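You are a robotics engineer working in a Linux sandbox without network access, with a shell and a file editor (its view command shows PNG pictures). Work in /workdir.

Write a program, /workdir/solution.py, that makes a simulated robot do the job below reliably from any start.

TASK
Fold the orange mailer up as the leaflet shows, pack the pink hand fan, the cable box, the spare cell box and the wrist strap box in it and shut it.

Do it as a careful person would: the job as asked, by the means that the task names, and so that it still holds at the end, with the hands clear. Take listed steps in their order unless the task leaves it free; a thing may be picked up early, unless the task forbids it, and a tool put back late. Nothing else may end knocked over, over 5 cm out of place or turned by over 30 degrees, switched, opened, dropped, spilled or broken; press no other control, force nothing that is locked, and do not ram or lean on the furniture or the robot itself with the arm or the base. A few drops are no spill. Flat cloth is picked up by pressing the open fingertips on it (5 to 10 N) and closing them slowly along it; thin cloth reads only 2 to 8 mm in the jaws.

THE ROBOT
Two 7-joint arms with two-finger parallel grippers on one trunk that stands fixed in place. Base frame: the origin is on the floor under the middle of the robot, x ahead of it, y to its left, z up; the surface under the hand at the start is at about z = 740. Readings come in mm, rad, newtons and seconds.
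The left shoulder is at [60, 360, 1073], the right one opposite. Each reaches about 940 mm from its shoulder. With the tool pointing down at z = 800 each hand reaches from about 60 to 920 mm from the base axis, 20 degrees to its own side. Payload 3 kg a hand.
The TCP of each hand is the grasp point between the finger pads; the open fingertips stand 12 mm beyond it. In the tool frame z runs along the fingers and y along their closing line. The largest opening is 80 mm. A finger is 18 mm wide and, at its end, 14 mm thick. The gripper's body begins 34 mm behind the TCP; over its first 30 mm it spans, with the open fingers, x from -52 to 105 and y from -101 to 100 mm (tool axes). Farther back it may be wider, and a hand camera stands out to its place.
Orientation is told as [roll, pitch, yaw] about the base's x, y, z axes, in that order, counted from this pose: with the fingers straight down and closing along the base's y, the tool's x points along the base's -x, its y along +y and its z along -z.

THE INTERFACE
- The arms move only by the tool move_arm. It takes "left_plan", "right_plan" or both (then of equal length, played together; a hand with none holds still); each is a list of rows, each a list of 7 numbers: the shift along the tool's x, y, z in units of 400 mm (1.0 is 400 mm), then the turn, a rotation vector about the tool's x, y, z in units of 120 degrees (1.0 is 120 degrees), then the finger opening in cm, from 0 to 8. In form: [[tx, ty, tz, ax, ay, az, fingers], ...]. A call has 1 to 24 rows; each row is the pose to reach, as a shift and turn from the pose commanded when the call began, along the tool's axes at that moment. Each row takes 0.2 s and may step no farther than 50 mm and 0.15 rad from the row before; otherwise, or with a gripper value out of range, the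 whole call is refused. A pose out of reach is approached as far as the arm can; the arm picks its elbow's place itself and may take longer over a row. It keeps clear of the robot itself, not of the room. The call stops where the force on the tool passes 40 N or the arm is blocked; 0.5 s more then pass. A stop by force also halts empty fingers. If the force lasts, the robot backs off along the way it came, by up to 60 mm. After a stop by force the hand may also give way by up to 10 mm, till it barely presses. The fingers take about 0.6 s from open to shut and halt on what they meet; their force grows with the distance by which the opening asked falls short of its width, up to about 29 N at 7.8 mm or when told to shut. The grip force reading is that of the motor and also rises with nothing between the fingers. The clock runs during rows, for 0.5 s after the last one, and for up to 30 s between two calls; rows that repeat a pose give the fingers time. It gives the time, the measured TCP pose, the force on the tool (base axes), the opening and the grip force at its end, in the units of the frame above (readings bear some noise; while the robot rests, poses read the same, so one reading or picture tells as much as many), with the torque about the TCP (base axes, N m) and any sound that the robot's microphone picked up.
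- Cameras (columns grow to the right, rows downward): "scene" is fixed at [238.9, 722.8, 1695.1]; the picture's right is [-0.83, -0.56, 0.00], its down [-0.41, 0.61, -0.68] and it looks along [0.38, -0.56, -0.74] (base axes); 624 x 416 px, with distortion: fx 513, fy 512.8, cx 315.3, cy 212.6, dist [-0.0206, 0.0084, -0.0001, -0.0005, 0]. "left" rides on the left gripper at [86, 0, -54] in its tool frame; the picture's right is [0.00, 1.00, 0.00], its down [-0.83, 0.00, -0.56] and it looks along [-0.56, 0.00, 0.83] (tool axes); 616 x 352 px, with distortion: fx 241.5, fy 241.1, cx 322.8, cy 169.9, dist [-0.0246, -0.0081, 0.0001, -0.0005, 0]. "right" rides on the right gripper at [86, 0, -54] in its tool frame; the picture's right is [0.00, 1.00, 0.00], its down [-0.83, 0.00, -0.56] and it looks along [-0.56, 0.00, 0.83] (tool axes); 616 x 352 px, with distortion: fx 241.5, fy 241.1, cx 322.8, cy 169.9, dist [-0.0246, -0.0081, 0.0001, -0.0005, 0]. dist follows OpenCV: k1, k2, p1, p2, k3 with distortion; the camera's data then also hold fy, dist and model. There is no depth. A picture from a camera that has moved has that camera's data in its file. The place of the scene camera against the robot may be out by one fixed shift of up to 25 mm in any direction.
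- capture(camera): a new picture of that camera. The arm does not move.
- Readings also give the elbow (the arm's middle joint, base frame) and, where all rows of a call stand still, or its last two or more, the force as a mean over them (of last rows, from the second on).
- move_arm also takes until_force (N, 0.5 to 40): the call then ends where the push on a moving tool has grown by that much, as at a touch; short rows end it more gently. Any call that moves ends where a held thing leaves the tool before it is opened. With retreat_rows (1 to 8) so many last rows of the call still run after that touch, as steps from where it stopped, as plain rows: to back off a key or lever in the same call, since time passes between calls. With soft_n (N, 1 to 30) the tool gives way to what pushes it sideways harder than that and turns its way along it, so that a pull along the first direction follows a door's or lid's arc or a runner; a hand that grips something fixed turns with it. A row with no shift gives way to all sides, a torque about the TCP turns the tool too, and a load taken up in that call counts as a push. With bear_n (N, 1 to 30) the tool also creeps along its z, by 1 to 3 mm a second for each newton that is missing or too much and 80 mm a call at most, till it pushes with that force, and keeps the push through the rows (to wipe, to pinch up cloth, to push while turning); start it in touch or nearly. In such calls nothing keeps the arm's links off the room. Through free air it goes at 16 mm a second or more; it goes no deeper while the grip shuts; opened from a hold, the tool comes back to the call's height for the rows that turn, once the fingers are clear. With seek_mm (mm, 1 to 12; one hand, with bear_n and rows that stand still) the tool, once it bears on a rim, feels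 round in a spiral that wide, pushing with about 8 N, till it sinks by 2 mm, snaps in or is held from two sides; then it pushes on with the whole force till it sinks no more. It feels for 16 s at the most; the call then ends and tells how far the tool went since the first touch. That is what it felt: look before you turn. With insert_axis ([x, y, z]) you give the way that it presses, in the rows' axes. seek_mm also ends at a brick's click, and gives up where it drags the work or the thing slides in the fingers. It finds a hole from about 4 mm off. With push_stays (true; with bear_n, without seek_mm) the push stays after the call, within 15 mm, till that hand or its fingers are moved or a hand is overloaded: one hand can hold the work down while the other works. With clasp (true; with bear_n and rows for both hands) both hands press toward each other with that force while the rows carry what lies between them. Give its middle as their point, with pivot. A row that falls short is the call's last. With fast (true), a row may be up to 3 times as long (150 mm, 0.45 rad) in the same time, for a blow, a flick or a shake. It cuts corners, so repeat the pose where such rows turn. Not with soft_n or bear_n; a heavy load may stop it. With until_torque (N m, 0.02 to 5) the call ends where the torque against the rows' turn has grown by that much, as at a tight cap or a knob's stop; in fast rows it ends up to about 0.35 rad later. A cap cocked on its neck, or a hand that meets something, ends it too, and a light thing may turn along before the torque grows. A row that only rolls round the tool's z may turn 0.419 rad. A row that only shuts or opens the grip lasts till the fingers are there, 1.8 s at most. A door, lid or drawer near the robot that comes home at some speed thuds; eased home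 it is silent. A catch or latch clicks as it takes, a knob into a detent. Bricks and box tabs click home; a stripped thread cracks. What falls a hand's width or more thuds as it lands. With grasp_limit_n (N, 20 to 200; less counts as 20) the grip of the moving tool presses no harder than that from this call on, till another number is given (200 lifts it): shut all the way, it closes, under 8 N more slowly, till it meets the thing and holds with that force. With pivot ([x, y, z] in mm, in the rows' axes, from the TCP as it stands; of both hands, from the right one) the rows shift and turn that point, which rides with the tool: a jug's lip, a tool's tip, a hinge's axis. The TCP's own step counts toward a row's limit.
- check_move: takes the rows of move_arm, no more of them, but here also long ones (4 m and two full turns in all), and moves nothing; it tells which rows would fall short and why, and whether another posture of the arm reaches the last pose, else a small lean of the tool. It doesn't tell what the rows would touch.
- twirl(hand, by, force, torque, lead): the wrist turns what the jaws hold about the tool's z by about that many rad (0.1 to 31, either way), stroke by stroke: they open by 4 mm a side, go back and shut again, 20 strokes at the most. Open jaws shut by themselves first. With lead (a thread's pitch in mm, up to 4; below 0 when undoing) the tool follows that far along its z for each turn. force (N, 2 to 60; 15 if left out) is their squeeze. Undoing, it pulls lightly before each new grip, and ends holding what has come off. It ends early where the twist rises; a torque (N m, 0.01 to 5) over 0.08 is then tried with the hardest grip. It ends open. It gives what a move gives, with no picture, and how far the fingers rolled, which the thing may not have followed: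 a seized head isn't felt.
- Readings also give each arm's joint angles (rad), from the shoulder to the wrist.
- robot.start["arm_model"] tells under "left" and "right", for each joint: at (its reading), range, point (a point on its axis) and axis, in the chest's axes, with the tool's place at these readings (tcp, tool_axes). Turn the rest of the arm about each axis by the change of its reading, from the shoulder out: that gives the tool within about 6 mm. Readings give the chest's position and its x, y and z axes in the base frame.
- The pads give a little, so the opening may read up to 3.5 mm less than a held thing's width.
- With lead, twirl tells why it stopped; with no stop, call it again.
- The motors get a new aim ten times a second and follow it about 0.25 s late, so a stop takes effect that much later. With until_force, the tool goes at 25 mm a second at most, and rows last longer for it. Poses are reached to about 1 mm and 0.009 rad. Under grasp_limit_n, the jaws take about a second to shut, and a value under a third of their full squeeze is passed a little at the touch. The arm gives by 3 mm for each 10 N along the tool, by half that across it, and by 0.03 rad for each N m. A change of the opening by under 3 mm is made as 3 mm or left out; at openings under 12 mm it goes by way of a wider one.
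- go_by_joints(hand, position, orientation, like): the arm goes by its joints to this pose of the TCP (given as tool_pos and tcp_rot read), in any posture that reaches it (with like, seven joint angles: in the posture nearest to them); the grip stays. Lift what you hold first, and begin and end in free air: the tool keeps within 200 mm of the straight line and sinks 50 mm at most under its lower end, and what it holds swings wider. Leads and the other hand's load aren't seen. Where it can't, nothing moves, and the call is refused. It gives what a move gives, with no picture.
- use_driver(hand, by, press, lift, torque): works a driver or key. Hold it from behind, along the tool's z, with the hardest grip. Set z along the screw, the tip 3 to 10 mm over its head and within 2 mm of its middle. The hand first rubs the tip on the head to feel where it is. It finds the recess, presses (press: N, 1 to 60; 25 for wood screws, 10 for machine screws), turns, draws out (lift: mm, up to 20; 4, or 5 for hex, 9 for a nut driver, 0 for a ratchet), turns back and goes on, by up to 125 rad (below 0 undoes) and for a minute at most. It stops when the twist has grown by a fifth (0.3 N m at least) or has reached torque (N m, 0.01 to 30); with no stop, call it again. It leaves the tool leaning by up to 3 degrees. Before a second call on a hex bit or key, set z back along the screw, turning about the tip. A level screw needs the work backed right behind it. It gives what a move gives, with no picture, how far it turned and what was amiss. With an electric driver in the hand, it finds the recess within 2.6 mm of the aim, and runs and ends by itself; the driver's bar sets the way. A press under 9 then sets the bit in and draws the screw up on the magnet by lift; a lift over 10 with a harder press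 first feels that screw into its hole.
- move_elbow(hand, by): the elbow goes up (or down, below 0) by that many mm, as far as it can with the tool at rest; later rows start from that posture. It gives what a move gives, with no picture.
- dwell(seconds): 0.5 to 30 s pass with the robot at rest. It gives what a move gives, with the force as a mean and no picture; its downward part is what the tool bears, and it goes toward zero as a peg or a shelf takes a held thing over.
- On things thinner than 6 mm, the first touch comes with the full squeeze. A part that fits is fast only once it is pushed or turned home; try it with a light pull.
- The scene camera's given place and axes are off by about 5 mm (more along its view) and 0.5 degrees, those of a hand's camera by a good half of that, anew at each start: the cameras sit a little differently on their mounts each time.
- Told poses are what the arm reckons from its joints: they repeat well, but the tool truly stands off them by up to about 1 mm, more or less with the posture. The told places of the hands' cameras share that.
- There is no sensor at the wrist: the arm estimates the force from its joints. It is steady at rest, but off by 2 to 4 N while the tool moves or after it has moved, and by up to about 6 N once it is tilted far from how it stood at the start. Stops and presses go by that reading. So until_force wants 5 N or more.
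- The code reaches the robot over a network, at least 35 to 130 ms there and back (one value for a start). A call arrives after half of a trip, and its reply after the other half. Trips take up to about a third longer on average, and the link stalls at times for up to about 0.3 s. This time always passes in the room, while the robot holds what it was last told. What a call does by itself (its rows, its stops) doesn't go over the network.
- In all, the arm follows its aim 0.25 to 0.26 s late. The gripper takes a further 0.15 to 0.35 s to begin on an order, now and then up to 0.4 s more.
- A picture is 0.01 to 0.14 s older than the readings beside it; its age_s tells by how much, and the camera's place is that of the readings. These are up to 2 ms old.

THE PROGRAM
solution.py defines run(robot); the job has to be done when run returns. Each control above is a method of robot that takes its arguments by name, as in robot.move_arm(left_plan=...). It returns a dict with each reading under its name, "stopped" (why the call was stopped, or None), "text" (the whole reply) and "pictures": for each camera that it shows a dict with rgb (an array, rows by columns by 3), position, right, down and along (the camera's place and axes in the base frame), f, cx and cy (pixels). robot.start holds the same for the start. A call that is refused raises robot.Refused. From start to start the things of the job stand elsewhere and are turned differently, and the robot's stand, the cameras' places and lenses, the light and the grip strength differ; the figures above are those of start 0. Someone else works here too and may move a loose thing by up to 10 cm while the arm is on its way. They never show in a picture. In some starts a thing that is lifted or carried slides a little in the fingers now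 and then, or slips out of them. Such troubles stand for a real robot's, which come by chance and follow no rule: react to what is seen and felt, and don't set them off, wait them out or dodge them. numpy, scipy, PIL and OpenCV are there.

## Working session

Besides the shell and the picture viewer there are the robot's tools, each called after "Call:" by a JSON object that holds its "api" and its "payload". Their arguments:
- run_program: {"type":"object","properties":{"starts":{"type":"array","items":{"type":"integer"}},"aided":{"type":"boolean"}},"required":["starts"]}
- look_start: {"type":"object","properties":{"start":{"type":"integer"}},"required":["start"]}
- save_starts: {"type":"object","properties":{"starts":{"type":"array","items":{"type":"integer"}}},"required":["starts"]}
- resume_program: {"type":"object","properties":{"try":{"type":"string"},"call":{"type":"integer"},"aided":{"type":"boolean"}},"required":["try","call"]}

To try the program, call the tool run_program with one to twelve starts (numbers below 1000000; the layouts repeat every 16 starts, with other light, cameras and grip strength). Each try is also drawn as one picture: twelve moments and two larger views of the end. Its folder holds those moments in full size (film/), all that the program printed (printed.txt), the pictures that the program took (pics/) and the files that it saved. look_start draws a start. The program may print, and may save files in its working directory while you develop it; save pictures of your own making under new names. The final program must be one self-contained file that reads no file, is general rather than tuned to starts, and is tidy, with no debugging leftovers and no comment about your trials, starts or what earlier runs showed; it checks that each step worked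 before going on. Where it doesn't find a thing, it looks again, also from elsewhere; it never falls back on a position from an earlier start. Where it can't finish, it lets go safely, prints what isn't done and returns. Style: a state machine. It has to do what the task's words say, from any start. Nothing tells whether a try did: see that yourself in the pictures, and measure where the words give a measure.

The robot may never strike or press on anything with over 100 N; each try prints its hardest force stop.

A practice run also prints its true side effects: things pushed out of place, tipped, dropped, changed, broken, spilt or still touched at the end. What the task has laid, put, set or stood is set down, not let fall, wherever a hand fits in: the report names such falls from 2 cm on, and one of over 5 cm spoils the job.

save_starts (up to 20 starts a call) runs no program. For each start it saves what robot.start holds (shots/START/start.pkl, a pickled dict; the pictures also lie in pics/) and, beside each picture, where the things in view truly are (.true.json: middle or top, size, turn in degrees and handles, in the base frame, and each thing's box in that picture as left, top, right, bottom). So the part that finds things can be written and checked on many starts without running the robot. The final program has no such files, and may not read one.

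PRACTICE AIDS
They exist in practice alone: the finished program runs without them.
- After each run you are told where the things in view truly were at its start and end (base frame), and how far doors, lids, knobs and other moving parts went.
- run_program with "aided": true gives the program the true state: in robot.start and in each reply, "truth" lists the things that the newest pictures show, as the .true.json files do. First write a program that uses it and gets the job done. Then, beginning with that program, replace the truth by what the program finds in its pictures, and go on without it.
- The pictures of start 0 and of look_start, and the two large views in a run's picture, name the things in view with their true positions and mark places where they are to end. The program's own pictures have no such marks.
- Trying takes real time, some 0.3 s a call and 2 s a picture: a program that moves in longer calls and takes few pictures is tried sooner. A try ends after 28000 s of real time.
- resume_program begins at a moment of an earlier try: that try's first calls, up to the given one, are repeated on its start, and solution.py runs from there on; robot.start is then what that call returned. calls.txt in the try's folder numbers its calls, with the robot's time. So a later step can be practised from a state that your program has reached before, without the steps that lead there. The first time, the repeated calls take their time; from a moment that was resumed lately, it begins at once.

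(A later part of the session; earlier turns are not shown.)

```bash
cd /workdir; ls; ls dev runs; cat solution.py
```

```text
dev
pics
runs
shots
solution.py
start0
v
dev:
__pycache__
dbg.py
exp_ears.py
exp_full.py
exp_full2.py
fold.py
fold_old.py
l
lay.py
lib0.py
mont.py
motion.py
shape.py
steps.py
util.py

runs:
002_start0
003_start1
004_start1
005_start1
006_start1
007_start1
008_start1
009_start1
010_start1
011_start10
012_start1
013_start10
014_start1
015_start1
016_start1
017_start1
018_start1
019_start1
020_start1
021_start1
022_start1
023_start1
024_start1
025_start1
026_start1
027_start1
028_start1
029_start1
030_start1
031_start1
032_start1
033_start1
034_start1
035_start1
036_start1
037_start1
038_start1
039_start1
import sys
sys.path.insert(0,'/workdir/dev')
from steps import *
def run(robot):
    spy=Spy(robot); arms=Arms(spy)
    try:
        for sd in (1,-1):
            take_clamp(arms,look(spy).on(sd))
            ears(spy,arms,look(spy).on(sd))
            side(spy,arms,look(spy).on(sd))
            drop_clamp(arms,look(spy).on(sd))
            break
    except StepFailed as e: print(e)
```

```bash
cd /workdir/dev; cat motion.py fold.py
```

```text
import re

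import numpy as np
from scipy.spatial.transform import Rotation

HANDS = ("left", "right")
TABLE_Z = 740.0
TIP = 12.0                                   # fingertips beyond the TCP
SHOULDER = {"left": np.array([60.0, 360.0]), "right": np.array([60.0, -360.0])}
TOOL_DOWN = np.diag([-1.0, 1.0, -1.0])
UP = np.array([0.0, 0.0, 1.0])


class StepFailed(Exception):
    """A step did not have its effect; the state machine decides what follows."""


def sind(a):
    return np.sin(np.radians(a))


def cosd(a):
    return np.cos(np.radians(a))


def vec(*v):
    return np.array(v, float)


def unit(v):
    return np.asarray(v, float) / np.linalg.norm(v)


def turn(axis, degrees):
    return Rotation.from_rotvec(unit(axis) * np.radians(degrees)).as_matrix()


def wrap(degrees, period=360.0):
    return (degrees + period / 2) % period - period / 2


def sweep(a, b, step):
    """Values from a (left out) to b, no farther apart than step."""
    return np.linspace(a, b, max(1, int(np.ceil(abs(b - a) / step))) + 1)[1:]


class Pose:
    """A TCP pose in the base frame, with the opening of the jaws in mm."""

    def __init__(self, p, R, gap):
        self.p, self.R, self.gap = np.array(p, float), R, float(gap)

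    def moved(self, shift):
        return Pose(self.p + shift, self.R, self.gap)

    def opened(self, gap):
        return Pose(self.p, self.R, gap)

    def at_height(self, z):
        return self.moved(UP * (TABLE_Z + z - self.p[2]))


class Frame:
    """A frame on the table top. With side -1 it is mirrored, so that one
    description of a fold serves both halves of the mailer and both hands."""

    def __init__(self, x, y, yaw, side=1):
        self.x, self.y, self.yaw, self.side = x, y, yaw, side
        self.origin = vec(x, y, TABLE_Z)
        self.axes = turn(UP, yaw) @ np.diag([side, 1.0, 1.0])
        self.worker, self.helper = HANDS[::-side]

    def on(self, side):
        return Frame(self.x, self.y, self.yaw, side)

    def point(self, p):
        return self.origin + np.asarray(p, float) @ self.axes.T

    def direction(self, d):
        return self.axes @ np.asarray(d, float)

    def local(self, p):
        return (np.asarray(p, float) - self.origin) @ self.axes

    def pose(self, p, fingers, camera, gap, across=0.0, along=TIP):
        """The pose whose tool point (0, across, along) lies at p."""
        z = unit(self.direction(fingers))
        x = self.direction(camera)
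        x = unit(x - z * (x @ z))
        R = np.column_stack([x, np.cross(z, x), z])
        return Pose(self.point(p) - R @ vec(0, self.side * across, along), R, gap)


class Arms:
    """Absolute moves of both arms on top of the robot's relative rows."""

    def __init__(self, robot):
        self.robot, self.reading = robot, robot.start
        self.aim = {hand: self.pose(hand) for hand in HANDS}
        self.sounds, self.carrying = [], False

    def pose(self, hand):
        R = Rotation.from_euler("xyz", self.reading[hand + "_tcp_rot"]).as_matrix() @ TOOL_DOWN
        return Pose(self.reading[hand + "_tool_pos"], R, np.clip(self.gap(hand), 0, 80))

    def gap(self, hand):
        return self.reading[hand + "_grip_width"]

    def force(self, hand):
        return np.array(self.reading[hand + "_contact_force"])

    def go(self, hand, path, **options):
        return self.together({hand: path}, **options)

    def together(self, paths, step=40.0, swing=0.14, **options):
        """Lead hands through their waypoints in step; step and swing bound one row."""
        paths = {h: p if isinstance(p, list) else [p] for h, p in paths.items()}
        rows = {h: [self.aim[h]] for h in paths}
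        for i in range(max(map(len, paths.values()))):
            legs = {h: (rows[h][-1], p[min(i, len(p) - 1)]) for h, p in paths.items()}
            turns = {h: Rotation.from_matrix(a.R.T @ b.R).as_rotvec() for h, (a, b) in legs.items()}
            count = max(max(np.linalg.norm(b.p - a.p) / step, np.linalg.norm(turns[h]) / swing)
                        for h, (a, b) in legs.items())
            for t in sweep(0, 1, 1 / max(count, 1)):
                for h, (a, b) in legs.items():
                    R = a.R @ Rotation.from_rotvec(turns[h] * t).as_matrix()
                    rows[h].append(Pose(a.p + (b.p - a.p) * t, R, b.gap))
        for first in range(1, max(map(len, rows.values())), 24):
            aims = dict(self.aim)
            stop = self._play({h: r[first:first + 24] for h, r in rows.items()}, options)
            if stop and "held thing" in stop and not self.carrying:
                done = first + int(re.search(r"row (\d+)", stop).group(1))
                rest = {h: rows[h][min(done, len(rows[h]) - 1):] if h in rows else aims[h] for h in HANDS}
                return self.together(rest, step, swing, **options)
            if stop:
                raise StepFailed(stop)

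    def _play(self, rows, options):
        plans = {}
        for hand, poses in rows.items():
            a = self.aim[hand]
            plans[hand + "_plan"] = [
                np.r_[a.R.T @ (b.p - a.p) / 400,
                      Rotation.from_matrix(a.R.T @ b.R).as_rotvec() / np.radians(120),
                      b.gap / 10].tolist() for b in poses]
        self.reading = self.robot.move_arm(**plans, **options)
        self.aim.update({hand: poses[-1] for hand, poses in rows.items()})
        if self.reading["stopped"]:
            for hand in HANDS:
                self.aim[hand] = self.pose(hand).opened(self.aim[hand].gap)
        return self.reading["stopped"]

    def jaws(self, hand, gap):
        self.go(hand, self.aim[hand].opened(gap))

    def release(self, hand, gap=30):
        """Open, and twist a little so that no card clings to a pad."""
        free = self.aim[hand].opened(gap)
        twisted = Pose(free.p, free.R @ turn(UP, 10), gap)
        self.go(hand, free)
        self.go(hand, [twisted, twisted, free])

    def wait(self, seconds):
        while seconds >= 0.5:
            self.reading = self.robot.dwell(seconds=min(seconds, 30))
            seconds -= 30

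    def press(self, hand, touch, depth):
        """Ease down on a level surface met at the pose touch, and aim depth mm into it."""
        inward = np.r_[unit(SHOULDER[hand] - touch.p[:2]), 0]
        self.go(hand, touch.moved(UP * 6), step=14)
        self.go(hand, [touch.moved(UP * 2), touch, touch.moved((0.37 * inward - UP) * depth)], step=2)
from motion import *
DOWN = vec(0, 0, -1)
CARD = 3.0


class Rake:
    """Both fingers side by side, swinging a panel about its crease with their flanks."""

    def __init__(self, frame, crease, inward, length, camera=-1, gap=50):
        self.frame, self.crease, self.inward = frame, vec(*crease, 0), vec(*inward, 0)
        self.length, self.camera, self.gap = length, camera, gap

    def pose(self, u, z, lean=0.0, skew=0.0, roll=0.0):
        """The leading edge of the tips lies u inside the crease and z over the table."""
        Q = turn(UP, skew) @ turn(self.inward, -roll) @ turn(np.cross(self.inward, UP), lean)
        ahead = Q @ self.inward
        return self.frame.pose(self.crease + self.inward * u + UP * z - 9 * ahead, Q @ DOWN, self.camera * ahead, self.gap)

    def at(self, angle, lean, depth, push=0.0):
        """The pose that holds the panel at this angle, the tips depth mm past its free edge."""
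        out, inner = vec(-cosd(angle), sind(angle)), vec(sind(angle), cosd(angle))
        edge = vec(0, CARD / 2) + out * self.length - inner * CARD / 2
        slope = min(lean, 90 - angle)
        return self.pose(*(edge + depth * vec(sind(slope), -cosd(slope)) + push * vec(cosd(lean), sind(lean))), lean)


def walk_under(arms, hand, rake, push, lean=14):
    """Get the fingertips lower than the cut edge of a flat panel: one finger lifts the
    edge a little by friction, the other steps in beside it. Returns the shift felt."""
    inward, u = rake.frame.direction(rake.inward), -rake.length
    skew, roll = np.degrees(vec(4.0, 7.0) / (rake.gap + 28))
    arms.go(hand, rake.pose(u - 10, 6, 0, skew), step=25)
    idle = arms.force(hand)
    arms.go(hand, [rake.pose(u - 10, z, 0, skew) for z in (2, -2)], step=1.2)
    level = arms.pose(hand).p[2] + 0.4
    z = floor = level - TABLE_Z - TIP
    arms.go(hand, [rake.pose(u - 10, z, 0, skew), rake.pose(u - 1, z, 0, skew)], step=2.5)
    u -= 1
    for _ in range(7):
        lack = push + (arms.force(hand) - idle) @ inward
        z -= arms.pose(hand).p[2] - level
        if lack < 1.0:
            break
        u += min(3.0, lack / 2.2)
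        arms.go(hand, rake.pose(u, z, 0, skew), step=1.5)
    else:
        raise StepFailed("the fingers found no edge to push on")
    felt = (arms.pose(hand).p - rake.pose(-rake.length - 1.3, 0).p) @ inward
    arms.go(hand, [rake.pose(u, z + 3.5, 0, skew, roll), rake.pose(u + 2, z + 3.5, 0, 0, roll),
                   rake.pose(u + 0.5, z + 3.5, 0, -skew, roll), rake.pose(u + 3, z + 7.5, 0.85 * lean, -skew),
                   rake.pose(u + 4.5, z + 7.5, lean)], step=2)
    if (idle - arms.force(hand)) @ inward < 0.4 * push:
        raise StepFailed("the edge slipped off the fingers")
    return inward * felt + UP * floor
```

```bash
cd /workdir/dev; cat steps.py dbg.py util.py mont.py l exp_full.py
```

```text
from dbg import *
from fold import *
def ready(F,X=300,z=170,g=0): return F.pose((X,-20,z),DOWN,(0,-1,0),g)
def front(spy,arms,F):
    hold=F.pose((-15,42,3+9*sind(32)),(0,-sind(32),-cosd(32)),(0,-1,0),80)
    K=Rake(F,(5,-69),(0,1),75); h='right'
    arms.together({'left':hold.moved(UP*40),'right':K.pose(-85,40,skew=3)})
    arms.press('left',hold,12)
    off=walk_under(arms,h,K,13,8)
    def at(a): return K.at(a,np.interp(a,[10,40,80,140],[8,18,30,40]),np.interp(a,[10,40],[5,13]),np.interp(a,[10,30],[6,3])).moved(off)
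    arms.go(h,[at(a) for a in sweep(10,40,4)]+[at(a) for a in sweep(40,148,8)])
    arms.wait(12)
    arms.go(h,[at(a) for a in sweep(148,70,10)])
    spy.tag='handle';F=spy.frame()
    def grip(F,g): return F.pose((25,-69,36),DOWN,(1,0,0),g)
    arms.together({'left':[hold.moved(UP*100),ready(F.on(-1))],'right':[at(70).moved(UP*60),grip(F,50).moved(UP*70)]})
    arms.go(h,grip(F,50),step=20); arms.jaws(h,0)
    G=Frame(400,0,-105)
    arms.go(h,grip(G,0),step=12,swing=0.06)
    spy.capture(camera='scene');F=spy.frame()
    pin=F.pose((-200,0,3),DOWN,(-1,0,0),80)
    arms.go('left',pin.moved(UP*50)); arms.press('left',pin,6)
    arms.release(h)
    arms.together({h:arms.aim[h].at_height(120),'left':pin.moved(UP*100)})
def tuck(spy,arms,F,G):
    h='right'
    hold=F.pose((-20,192,3+9*sind(22)),(0,sind(22),-cosd(22)),(0,-1,0),80)
    K=Rake(F,(20,278.7),(0,-1),66,camera=-1)
    arms.together({h:[F.pose((120,300,120),DOWN,(1,0,0),50),K.pose(-76,40)],'left':[arms.aim['left'],hold.moved(UP*80)]})
    arms.press('left',hold,12)
    spy.tag='tuck'
    off=walk_under(arms,h,K,13,8)
    def at(a): return K.at(a,np.interp(a,[11,40,80,120],[8,14,25,32]),np.interp(a,[11,40],[5,12]),np.interp(a,[11,30],[6,3])).moved(off)
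    arms.go(h,[at(a) for a in sweep(11,40,4)]+[at(a) for a in sweep(40,122,8)])
    arms.wait(3)
    arms.go(h,[at(a) for a in sweep(122,55,8)])
    spy.capture(camera='scene')
    F=spy.frame()
    def grip(F,chi,psi,g,X=-15):
        e=vec(0,cosd(psi),sind(psi))
        return F.pose(vec(X,69+209.4*cosd(chi),1.5+209.4*sind(chi))+27*e,-e,(1,0,0),g)
    arms.together({h:[at(55).moved(UP*60),grip(F,0,80,50).moved(UP*70)],'left':[hold.moved(UP*100),F.pose((-300,0,150),DOWN,(-1,0,0),80)]})
    arms.go(h,grip(F,0,80,50),step=20); arms.jaws(h,0)
    arms.go(h,[grip(F,0,95,0),grip(G,0,95,0)],step=12,swing=0.06)
    spy.capture(camera='scene');F=spy.frame()
    hold=F.pose((-181,0,3+9*sind(21)),(sind(21),0,-cosd(21)),(-1,0,0),60)
    arms.go('left',hold.moved(UP*50)); arms.press('left',hold,11)
    spy.tag='back'
    def sw(c): return grip(G,c,np.interp(c,[0,60,110,152],[95,140,150,138]),0)
    arms.go(h,[sw(a) for a in sweep(0,153,5)])
    spy.capture(camera='scene')
    arms.wait(12)
    arms.go(h,[grip(G,c,np.interp(c,[88,153],[110,138]),0) for c in sweep(153,88,5)])
    arms.release(h)
    a=arms.aim['right']
    arms.together({'right':[a.moved(-a.R[:,2]*70),ready(F,250,300),ready(F)],'left':[arms.aim['left'].moved(UP*40+F.direction((-30,0,0))),ready(F.on(-1))]})
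def clamp(F,X,g=0): return F.pose((X,-69,76.5-46*cosd(6)+21*sind(6)),(sind(6),0,-cosd(6)),(-1,0,0),g)
def ear_pose(F,s,e,back=0):
    w=np.clip(e,0 if s>0 else 35,90); lean=np.interp(e,[0,20,45],[27,22,10])*(s>0); gap=np.interp(e,[40,90],[80 if s>0 else 36,20])
    u=lambda a: vec(cosd(a),-s*sind(a),0)
    n=lambda a: vec(sind(a),s*cosd(a),0)
    corner=np.interp(e,[0,35,90,125],[47 if s>0 else 54,47,46,53])
    Q=turn((0,1,0),np.interp(e,[80,120],[0,10]))
    P=vec(110,s*71,42)+corner*u(e)+(1.5+back)*n(e)+9*u(w)-gap/2*Q@n(w)
    return F.pose(P,Q@(-u(w)*sind(lean)-UP*cosd(lean)),s*u(w),gap)
def ears(spy,arms,F):
    w,h=F.worker,F.helper
    for s in (1,-1):
        spy.tag='ear'
        a=ear_pose(F,s,0,20 if s>0 else 16)
        arms.go(w,[a.moved(F.direction((40,0,60))),a.moved(F.direction((40,0,0))),a] if s>0 else [a.moved(UP*45),a],step=30)
        arms.go(w,[ear_pose(F,s,e) for e in sweep(-5,138,8)])
        arms.wait(5)
        arms.go(w,[ear_pose(F,s,e) for e in sweep(138,70,10)])
        arms.go(w,arms.aim[w].moved(UP*45))
        spy.capture(camera=w)
    arms.go(w,[F.pose((230,-60,110),DOWN,(0,-1,0),0),ready(F)])
def take_clamp(arms,F):
    h=F.helper; hold=clamp(F,-80)
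    arms.go(h,[hold.moved(UP*70).opened(40),hold.moved(UP*12).opened(40)],step=25); arms.jaws(h,14)
    arms.go(h,[hold.moved(UP*5).opened(14),hold.moved(UP*1).opened(14)],step=3); arms.jaws(h,0)
    arms.go(h,hold.moved(9*(0.37*np.r_[unit(SHOULDER[h]-hold.p[:2]),0]-UP)),step=2)
def side(spy,arms,F):
    w,h=F.worker,F.helper; S='R' if F.side>0 else 'L'
    K=Rake(F,(113.2,0),(-1,0),155,camera=-1)
    arms.go(w,K.pose(-165,40))
    spy.tag='side'
    off=walk_under(arms,w,K,6,10)
    def at(a): return K.at(a,np.interp(a,[4,15,30],[10,24,30]),np.interp(a,[4,20],[5,16]),4).moved(off)
    arms.go(w,[at(a) for a in sweep(4,24,2.5)]+[at(a) for a in sweep(24,58,5)]); arms.wait(2)
    def hand(X,z,gap,roll=0,pitch=5,Y=0):
        "inner lower corner of the outer finger at X,z"
        Q=turn((1,0,0),pitch)@turn((0,1,0),roll)
        return F.pose(vec(X,Y,z)-Q@vec(gap/2,0,0),Q@DOWN,Q@vec(0,-1,0),gap)
    def edge(c): return 113.2+151*cosd(c),1.5+151*sind(c)
    arms.go(w,[at(a) for a in sweep(58,15,8)]+[K.pose(-175,40)])
    spy.capture(camera='scene')
    arms.go(w,[K.pose(-175,100),hand(285,100,80,14,0),hand(285,35,80,14,0)])
    def push(c): return hand(edge(c)[0]-np.interp(c,[20,80],[5,2]),edge(c)[1]-22,np.interp(c,[30,70],[80,45]),np.interp(c,[20,80],[14,10]),np.interp(c,[20,80],[0,5]))
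    for c0,c1 in ((20,50),(50,75),(75,95)): arms.go(w,[push(c) for c in sweep(c0,c1,5)]); spy.capture(camera='scene')
    def face(d,l):
        g=90+d; return 113.2-6.6*sind(d/2)+l*cosd(g)+1.5*sind(g),76.7+6.6*cosd(d/2)+l*sind(g)-1.5*cosd(g)
    for d0,d1 in ((15,50),(50,92)): arms.go(w,[hand(*face(d,46),40,10) for d in sweep(d0,d1,8)])
    X,z=face(92,46)
    arms.go(w,hand(X,z,0,10))
    def pinch(X,z,B,roll): return hand(B,z-(B-X)*np.tan(np.radians(roll)),(B-X)/cosd(roll),roll)
    arms.go(w,[pinch(X+3,z+18,X+3,10)]+[pinch(X+3,z+18,B,10) for B in sweep(X+3,135,12)])
    spy.capture(camera='scene')
    def roll(d):
        X,z=face(d,np.interp(d,[92,180],[46,42]))
        return pinch(X,max(z,37),np.interp(d,[75,95,110],[135,130,115.5]),np.interp(d,[100,135],[10,0]))
    for d0,d1 in ((72,100),(100,120),(120,150),(150,170)): arms.go(w,[roll(d) for d in sweep(d0,d1,4 if d1<110 else 5)])
    spy.capture(camera=w)
    arms.go(w,hand(110+6,37,12)); arms.wait(1)
    arms.go(w,hand(110,37,0)); arms.wait(1)
    spy.capture(camera=w);spy.capture(camera='scene')
    arms.release(w,36)
    arms.go(w,[arms.aim[w].moved(UP*70),ready(F)])
def drop_clamp(arms,F):
    h=F.helper
    arms.go(h,arms.aim[h].opened(30)); arms.go(h,clamp(F,-80).moved(UP*4).opened(30)); arms.release(h)
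    arms.go(h,[arms.aim[h].moved(UP*70),F.pose((-230,-80,110),DOWN,(-1,-1,0),0),ready(F.on(-F.side))])
def look(spy): spy.capture(camera='scene'); return spy.frame()
import numpy as np
from motion import *
import shape
SH={'left ':'L','right ':'R','outer wall':'out','inner wall':'in','wall top':'top','front ear':'fe','back ear':'be','front wall':'F','back wall':'B','lid wing':'w','tuck flap':'tuck','orange mailer ':''}
def short(n):
    for a,b in SH.items(): n=n.replace(a,b)
    return n
LIM=[[-2.86,2.86],[-1.73,1.73],[-2.86,2.86],[0.105,3.037],[-2.86,2.86],[-0.576,3.124],[-3.648,2.077]]
STD=('clock','left_','right_','chest','left joints allow','right joints allow')
class Spy:
    """wraps robot: logs each call to log.txt, keeps truth"""
    def __init__(s,robot):
        s.r=robot; s.start=robot.start; s.T={}; s.A={}; s.n=0; s.f=open('log.txt','w'); s.tag=''; s.M=None; s.lastM=''; s.warn=''; s.quiet=False; s.last=robot.start; s.note(robot.start,'start',HANDS)
    def note(s,r,name,hands):
        ch=[]
        for t in r.get('truth') or []:
            s.T[t['name']]=t
            if 'now' in t:
                k=short(t['name'])
                if abs(t['now']-s.A.get(k,0))>0.9: ch.append(f"{k}={t['now']:.0f}"); s.A[k]=t['now']
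        o=f"{s.n} {s.tag} "; s.tag=''
        m=s.T.get('orange mailer')
        if m: s.M=Frame(*m['centre'][:2],m['yaw'])
        if name=='capture':
            if ch: print(o+'cap '+' '.join(ch),file=s.f,flush=True)
            return
        M=s.M or Frame(0,0,0)
        for h in hands:
            o+=f"{h[0]}{np.round(M.local(r[h+'_tool_pos']),1).tolist()}F{np.round(r[h+'_contact_force']@M.axes).astype(int).tolist()}g{r[h+'_grip_width']:.0f} "
        if m:
            ms=f"M{[int(v) for v in m['centre']]}{m['yaw']:.0f}t{m['tilt']} ".replace('742]','741]')
            if ms!=s.lastM: o+=ms; s.lastM=ms
        o+=' '.join(sorted(ch))+s.warn; s.warn=''
        for h in hands:
            for i,q in enumerate(r[h+'_joint angles']):
                lo,hi=LIM[i]
                if min(q-lo,hi-q)<0.12: o+=f' {h[0]}J{i+1}={q:.2f}'
        o+=' '.join(' !'+l[:150] for l in r['text'].split('\n') if l and not l.startswith(STD))
        print(o.replace(', ',','),file=s.f,flush=True)
    def __getattr__(s,name):
        def call(**kw):
            if name=='move_arm': s.clear(kw)
            r=getattr(s.r,name)(**kw); s.n+=1
            if 'left_tool_pos' in r: s.last=r
            if name!='check_move': s.note(r,name,[h for h in HANDS if h+'_plan' in kw or kw.get('hand')==h] or HANDS)
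            return r
        return call
    def frame(s):
        m=s.T['orange mailer']; return Frame(*m['centre'][:2],m['yaw'])
    def clear(s,kw):
        n=len(kw.get('left_plan') or kw.get('right_plan')); best=(1e9,''); low=(1e9,'')
        for i in sorted(set(list(range(0,n,2))+[n-1])):
            P={}
            for h in HANDS:
                R=Rotation.from_euler('xyz',s.last[h+'_tcp_rot']).as_matrix()@TOOL_DOWN; p=np.array(s.last[h+'_tool_pos']); g=s.last[h+'_grip_width']
                if h+'_plan' in kw:
                    w=np.array(kw[h+'_plan'][i]); p=p+R@w[:3]*400; R=R@Rotation.from_rotvec(w[3:6]*np.radians(120)).as_matrix(); g=w[6]*10
                    low=min(low,shape.lowest(Pose(p,R,g)))
                P[h]=Pose(p,R,g)
            best=min(best,shape.between(P['left'],P['right']))
        if best[0]<15: s.warn+=f' HH{best[0]:.0f}:{best[1]}'
        if low[0]<12: s.warn+=f' LOW{low[0]:.0f}:{low[1]}'
import json,pickle,numpy as np,cv2
def truth(i):
    T={}
    for c in ['scene','left','right']:
        for t in json.load(open(f'/workdir/shots/{i}/pics/000_{c}.true.json'))['things']: T[t['name']]=t
    return T
def start(i): return pickle.load(open(f'/workdir/shots/{i}/start.pkl','rb'))
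def project(p,P):
    P=np.asarray(P,float)-np.asarray(p['position'])
    z=P@np.asarray(p['along']); x=P@np.asarray(p['right'])/z; y=P@np.asarray(p['down'])/z
    k1,k2,p1,p2,k3=p['dist']; r2=x*x+y*y
    bad=(z<=1)|(r2>3.2)
    s=1+k1*r2+k2*r2*r2+k3*r2**3
    xd=x*s+2*p1*x*y+p2*(r2+2*x*x); yd=y*s+p1*(r2+2*y*y)+2*p2*x*y
    u=p['f']*xd+p['cx']; v=p['fy']*yd+p['cy']
    return np.stack([np.where(bad,-1e4,u),np.where(bad,-1e4,v)],-1)
def ortho(p,org,ex,ey,xr,yr,res=1.0):
    xs=np.arange(xr[0],xr[1],res); ys=np.arange(yr[1],yr[0],-res)
    X,Y=np.meshgrid(xs,ys)
    P=np.asarray(org)+X[...,None]*np.asarray(ex)+Y[...,None]*np.asarray(ey)
    uv=project(p,P).astype(np.float32)
    return cv2.remap(np.ascontiguousarray(p['rgb'][...,::-1]),uv[...,0],uv[...,1],cv2.INTER_CUBIC)
def loadpic(path):
    p=json.load(open(path.replace('.png','.json'))); p['rgb']=cv2.imread(path)[...,::-1].copy(); 
    for k in ('position','right','down','along','dist'): p[k]=np.array(p[k],float)
    return p
import sys,cv2,glob,numpy as np
# usage: mont.py cols scale files...
cols=int(sys.argv[1]); sc=float(sys.argv[2]); fs=sys.argv[3:]
ims=[]
for f in fs:
    im=cv2.imread(f); im=cv2.resize(im,None,fx=sc,fy=sc,interpolation=cv2.INTER_CUBIC if sc>1 else cv2.INTER_AREA)
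    cv2.putText(im,f.split('/')[-1][:-4],(3,14),0,0.5,(0,255,255),1); ims.append(im)
H=max(i.shape[0] for i in ims); W=max(i.shape[1] for i in ims)
rows=(len(ims)+cols-1)//cols
M=np.zeros((rows*H,cols*W,3),np.uint8)
for k,im in enumerate(ims): M[k//cols*H:k//cols*H+im.shape[0],k%cols*W:k%cols*W+im.shape[1]]=im
cv2.imwrite('/workdir/v/m.png',M)
#!/bin/bash
# show the log of the last run
cd /workdir; d=$(ls -d runs/*|tail -1); echo $d; tail -n ${1:-200} $d/log.txt
import sys
sys.path.insert(0,'/workdir/dev')
from steps import *
def run(robot):
    spy=Spy(robot); arms=Arms(spy)
    try:
        front(spy,arms,look(spy))
        tuck(spy,arms,look(spy),Frame(505,10,-90))
        ears(spy,arms,look(spy))
        ears(spy,arms,look(spy).on(-1))
        side(spy,arms,look(spy),True)
        look(spy)
    except StepFailed as e: print(e)
```

```bash
cd /workdir; dev/l 45; cat dev/shape.py; ls runs/039_start1 runs/039_start1/pics runs/039_start1/film
```

```text
runs/039_start1
5  l[-80.3,-69.0,45.5]F[0,0,-1]g3 M[504,10,741]-90t0 B=81 F=90
6  l[-80.4,-69.2,45.5]F[2,-1,23]g3 
8 ear r[172.0,52.1,51.8]F[1,1,0]g80 
9  r[64.1,22.4,54.8]F[1,0,1]g20 B=82 Rbe=134 Rw=-1 lid=7
10  l[-80.9,-69.3,44.5]F[2,-1,20]g3 r[64.3,22.4,54.8]F[1,0,1]g20 
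11  r[110.7,9.4,53.2]F[-2,0,0]g44 B=79 Rbe=78
12  r[110.1,9.7,97.6]F[0,1,0]g44 
14 ear r[160.8,-69.1,53.7]F[-1,1,1]g36  rJ1=2.75 rJ7=2.06
15  r[63.9,-27.2,55.0]F[1,1,0]g20 M[505,10,741]-90t0 Rfe=140 HH7:block/body
16  l[-81.2,-69.5,43.5]F[2,-1,18]g3 r[64.1,-25.9,55.0]F[0,2,0]g20 M[504,10,741]-90t0 Rfe=139
17  r[117.6,-15.2,53.7]F[-1,1,1]g26 Rfe=81
18  r[118.0,-15.8,98.1]F[0,0,-1]g26 
20  r[299.9,-21.0,181.6]F[0,0,0]g0 
22  r[286.8,-0.8,51.5]F[-1,0,1]g50 
23 side r[286.5,-0.0,17.3]F[-1,0,1]g50 
24  r[287.4,-0.1,12.2]F[-1,0,9]g50 
25  r[280.7,0.4,12.4]F[5,2,0]g50 
26  r[279.8,0.3,18.7]F[7,1,1]g50 M[504,11,741]-90t0 Rin=5 Rtop=5
27  r[202.3,-0.9,126.7]F[2,1,0]g50 Rfe=86 Rin=8 Rout=50 Rtop=9
28  l[-81.1,-69.7,43.4]F[-1,0,18]g3 r[202.1,-0.6,126.3]F[2,1,0]g50 
29  r[298.0,-0.5,51.0]F[0,1,0]g50 Rin=1 Rout=23 Rtop=1
31  r[248.9,-0.4,56.2]F[-1,1,1]g80 Rfe=81 Rout=22
32  r[179.8,-1.4,113.1]F[0,0,0]g63 Rfe=86 Rin=4 Rout=45 Rtop=4
34  r[131.2,-1.9,140.3]F[0,1,0]g45 Rbe=83 Rfe=88 Rin=6 Rout=69 Rtop=6
36  r[78.7,-1.7,145.1]F[2,-1,-1]g46 Rbe=91 Rfe=90 Rin=8 Rout=90 Rtop=9
38  r[59.3,-1.5,128.2]F[1,0,3]g40 Rbe=93 Rin=14 Rtop=34 HH11:wrist/body
39  r[46.3,-1.5,97.8]F[1,0,6]g41 B=76 Rbe=96 Rin=42 Rtop=51 HH-4:wrist/body
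40  r[65.0,-1.5,93.4]F[-1,1,3]g0 Rin=45 Rtop=50
41  r[102.7,-1.9,104.1]F[-1,1,0]g71 Rbe=87 Rfe=89 Rin=36 Rout=82 Rtop=47
43  r[96.5,-1.9,81.4]F[-2,0,4]g63 Rin=65 Rout=84 Rtop=40
44  r[93.6,-1.2,69.2]F[-1,1,2]g48 B=77 Rbe=89 Rin=84 Rout=88 Rtop=38
45  r[97.5,-0.9,63.6]F[-2,-2,26]g36 Rin=106 Rtop=30
46  r[99.6,-1.1,59.2]F[-14,-1,24]g32 B=79 Rin=112 Rout=90 Rtop=32
48  r[101.7,-1.2,57.4]F[-20,1,18]g27 Rin=114 Rtop=37
49  l[-80.9,-69.8,43.4]F[2,2,17]g3 r[104.5,-1.2,54.2]F[-13,1,10]g21 B=80 Rin=116 Rtop=44
50  r[105.9,-1.2,53.0]F[-10,2,10]g18 Rtop=48
51  l[-80.9,-69.8,43.4]F[1,0,19]g3 r[110.3,-1.3,50.9]F[-2,0,7]g9 B=82 Rfe=90 Rin=123 Rout=90 Rtop=55
54  r[110.2,-1.7,51.3]F[-2,0,1]g36 Rin=114 Rtop=46
55  r[110.1,-0.4,48.9]F[-2,1,4]g36 M[503,11,741]-90t0 Rtop=47
56  r[301.2,-20.9,181.5]F[-2,0,0]g0 M[504,11,741]-90t0 Rfe=87 Rtop=28
58  l[-81.1,-70.0,43.3]F[1,0,0]g30 B=81 F=85 Rin=71
59  l[-81.7,-68.8,48.5]F[1,1,0]g30 
60  l[-81.6,-68.7,48.6]F[1,1,0]g30 
61  l[-81.8,-69.3,48.6]F[0,0,-1]g30 
62  l[-300.2,-19.9,181.5]F[-1,0,0]g0 Rout=50
import numpy as np, itertools
# tool-frame boxes (lo,hi)
def parts(gap):
    g=gap/2
    return {'f+':((-9,g,-10),(9,g+16,12)),'f-':((-9,-g-16,-10),(9,-g,12)),'F+':((-10,g,-34),(10,g+26,-10)),'F-':((-10,-g-26,-34),(10,-g,-10)),
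     'body':((-22,-101,-60),(22,101,-34)),'Body':((-31,-101,-105),(31,101,-60)),'block':((-52,-18,-85),(-30,18,-45)),'cam':((75,-16,-77),(105,16,-47)),'stalk':((30,-8,-85),(75,8,-60)),
     'wrist':((-48,-48,-290),(48,48,-105)),'pilot':((-28,-100,-155),(28,100,-125))}
def pts(lo,hi):
    ax=[np.linspace(a,b,max(2,int((b-a)/14)+2)) for a,b in zip(lo,hi)]
    P=np.array(list(itertools.product(*ax))); on=((P==lo)|(P==hi)).sum(1)
    return P[on>=2]
_c={}
def cloud(gap):
    gap=int(round(gap/5)*5)
    if gap not in _c:
        L=[(n,pts(np.array(a,float),np.array(b,float))) for n,(a,b) in parts(gap).items()]
        _c[gap]=(np.vstack([p for _,p in L]),np.concatenate([[n]*len(p) for n,p in L]))
    return _c[gap]
def sdf(P,lo,hi):
    d=np.maximum(np.asarray(lo)-P,P-np.asarray(hi))
    return np.linalg.norm(np.maximum(d,0),axis=-1)+np.minimum(d.max(-1),0)
def between(a,b):
    best=(1e9,'')
    if np.linalg.norm(a.p-b.p)>450: return best
    for u,v,f in ((a,b,0),(b,a,1)):
        P,N=cloud(u.gap); Q=(P@u.R.T+u.p-v.p)@v.R
        for n,(lo,hi) in parts(v.gap).items():
            d=sdf(Q,lo,hi); i=d.argmin()
            if d[i]<best[0]: best=(d[i],f"{n}/{N[i]}" if f else f"{N[i]}/{n}")
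    return best
def lowest(a):
    P,N=cloud(a.gap); z=(P@a.R.T+a.p)[:,2]-740; z[np.char.startswith(N,'f')|np.char.startswith(N,'F')]=1e3
    return z.min(),N[z.argmin()]
runs/039_start1:
calls.txt
film
film.png
log.txt
pics
printed.txt
solution.py

runs/039_start1/film:
00_133s.png
01_145s.png
02_147s.png
03_165s.png
04_179s.png
05_195s.png
06_204s.png
07_212s.png
08_214s.png
09_233s.png
10_235s.png
11_250s.png

runs/039_start1/pics:
080_scene.json
080_scene.png
087_scene.json
087_scene.png
095_right.json
095_right.png
102_right.json
102_right.png
104_scene.json
104_scene.png
114_scene.json
114_scene.png
117_scene.json
117_scene.png
119_scene.json
119_scene.png
121_scene.json
121_scene.png
126_scene.json
126_scene.png
131_right.json
131_right.png
137_right.json
137_right.png
138_scene.json
138_scene.png
142_scene.json
142_scene.png
```

View /workdir/start0/pics/000_scene.png

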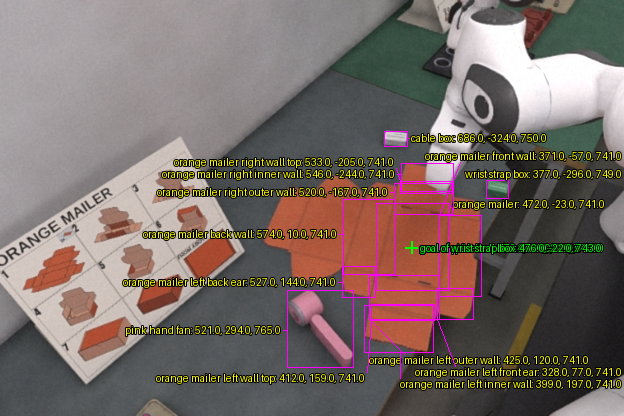

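```bash
cd /workdir; python3 dev/mont.py 2 1.3 runs/039_start1/pics/131_right.png runs/039_start1/pics/137_right.png runs/039_start1/pics/102_right.png runs/039_start1/pics/142_scene.png
```

```text
(no output)
```

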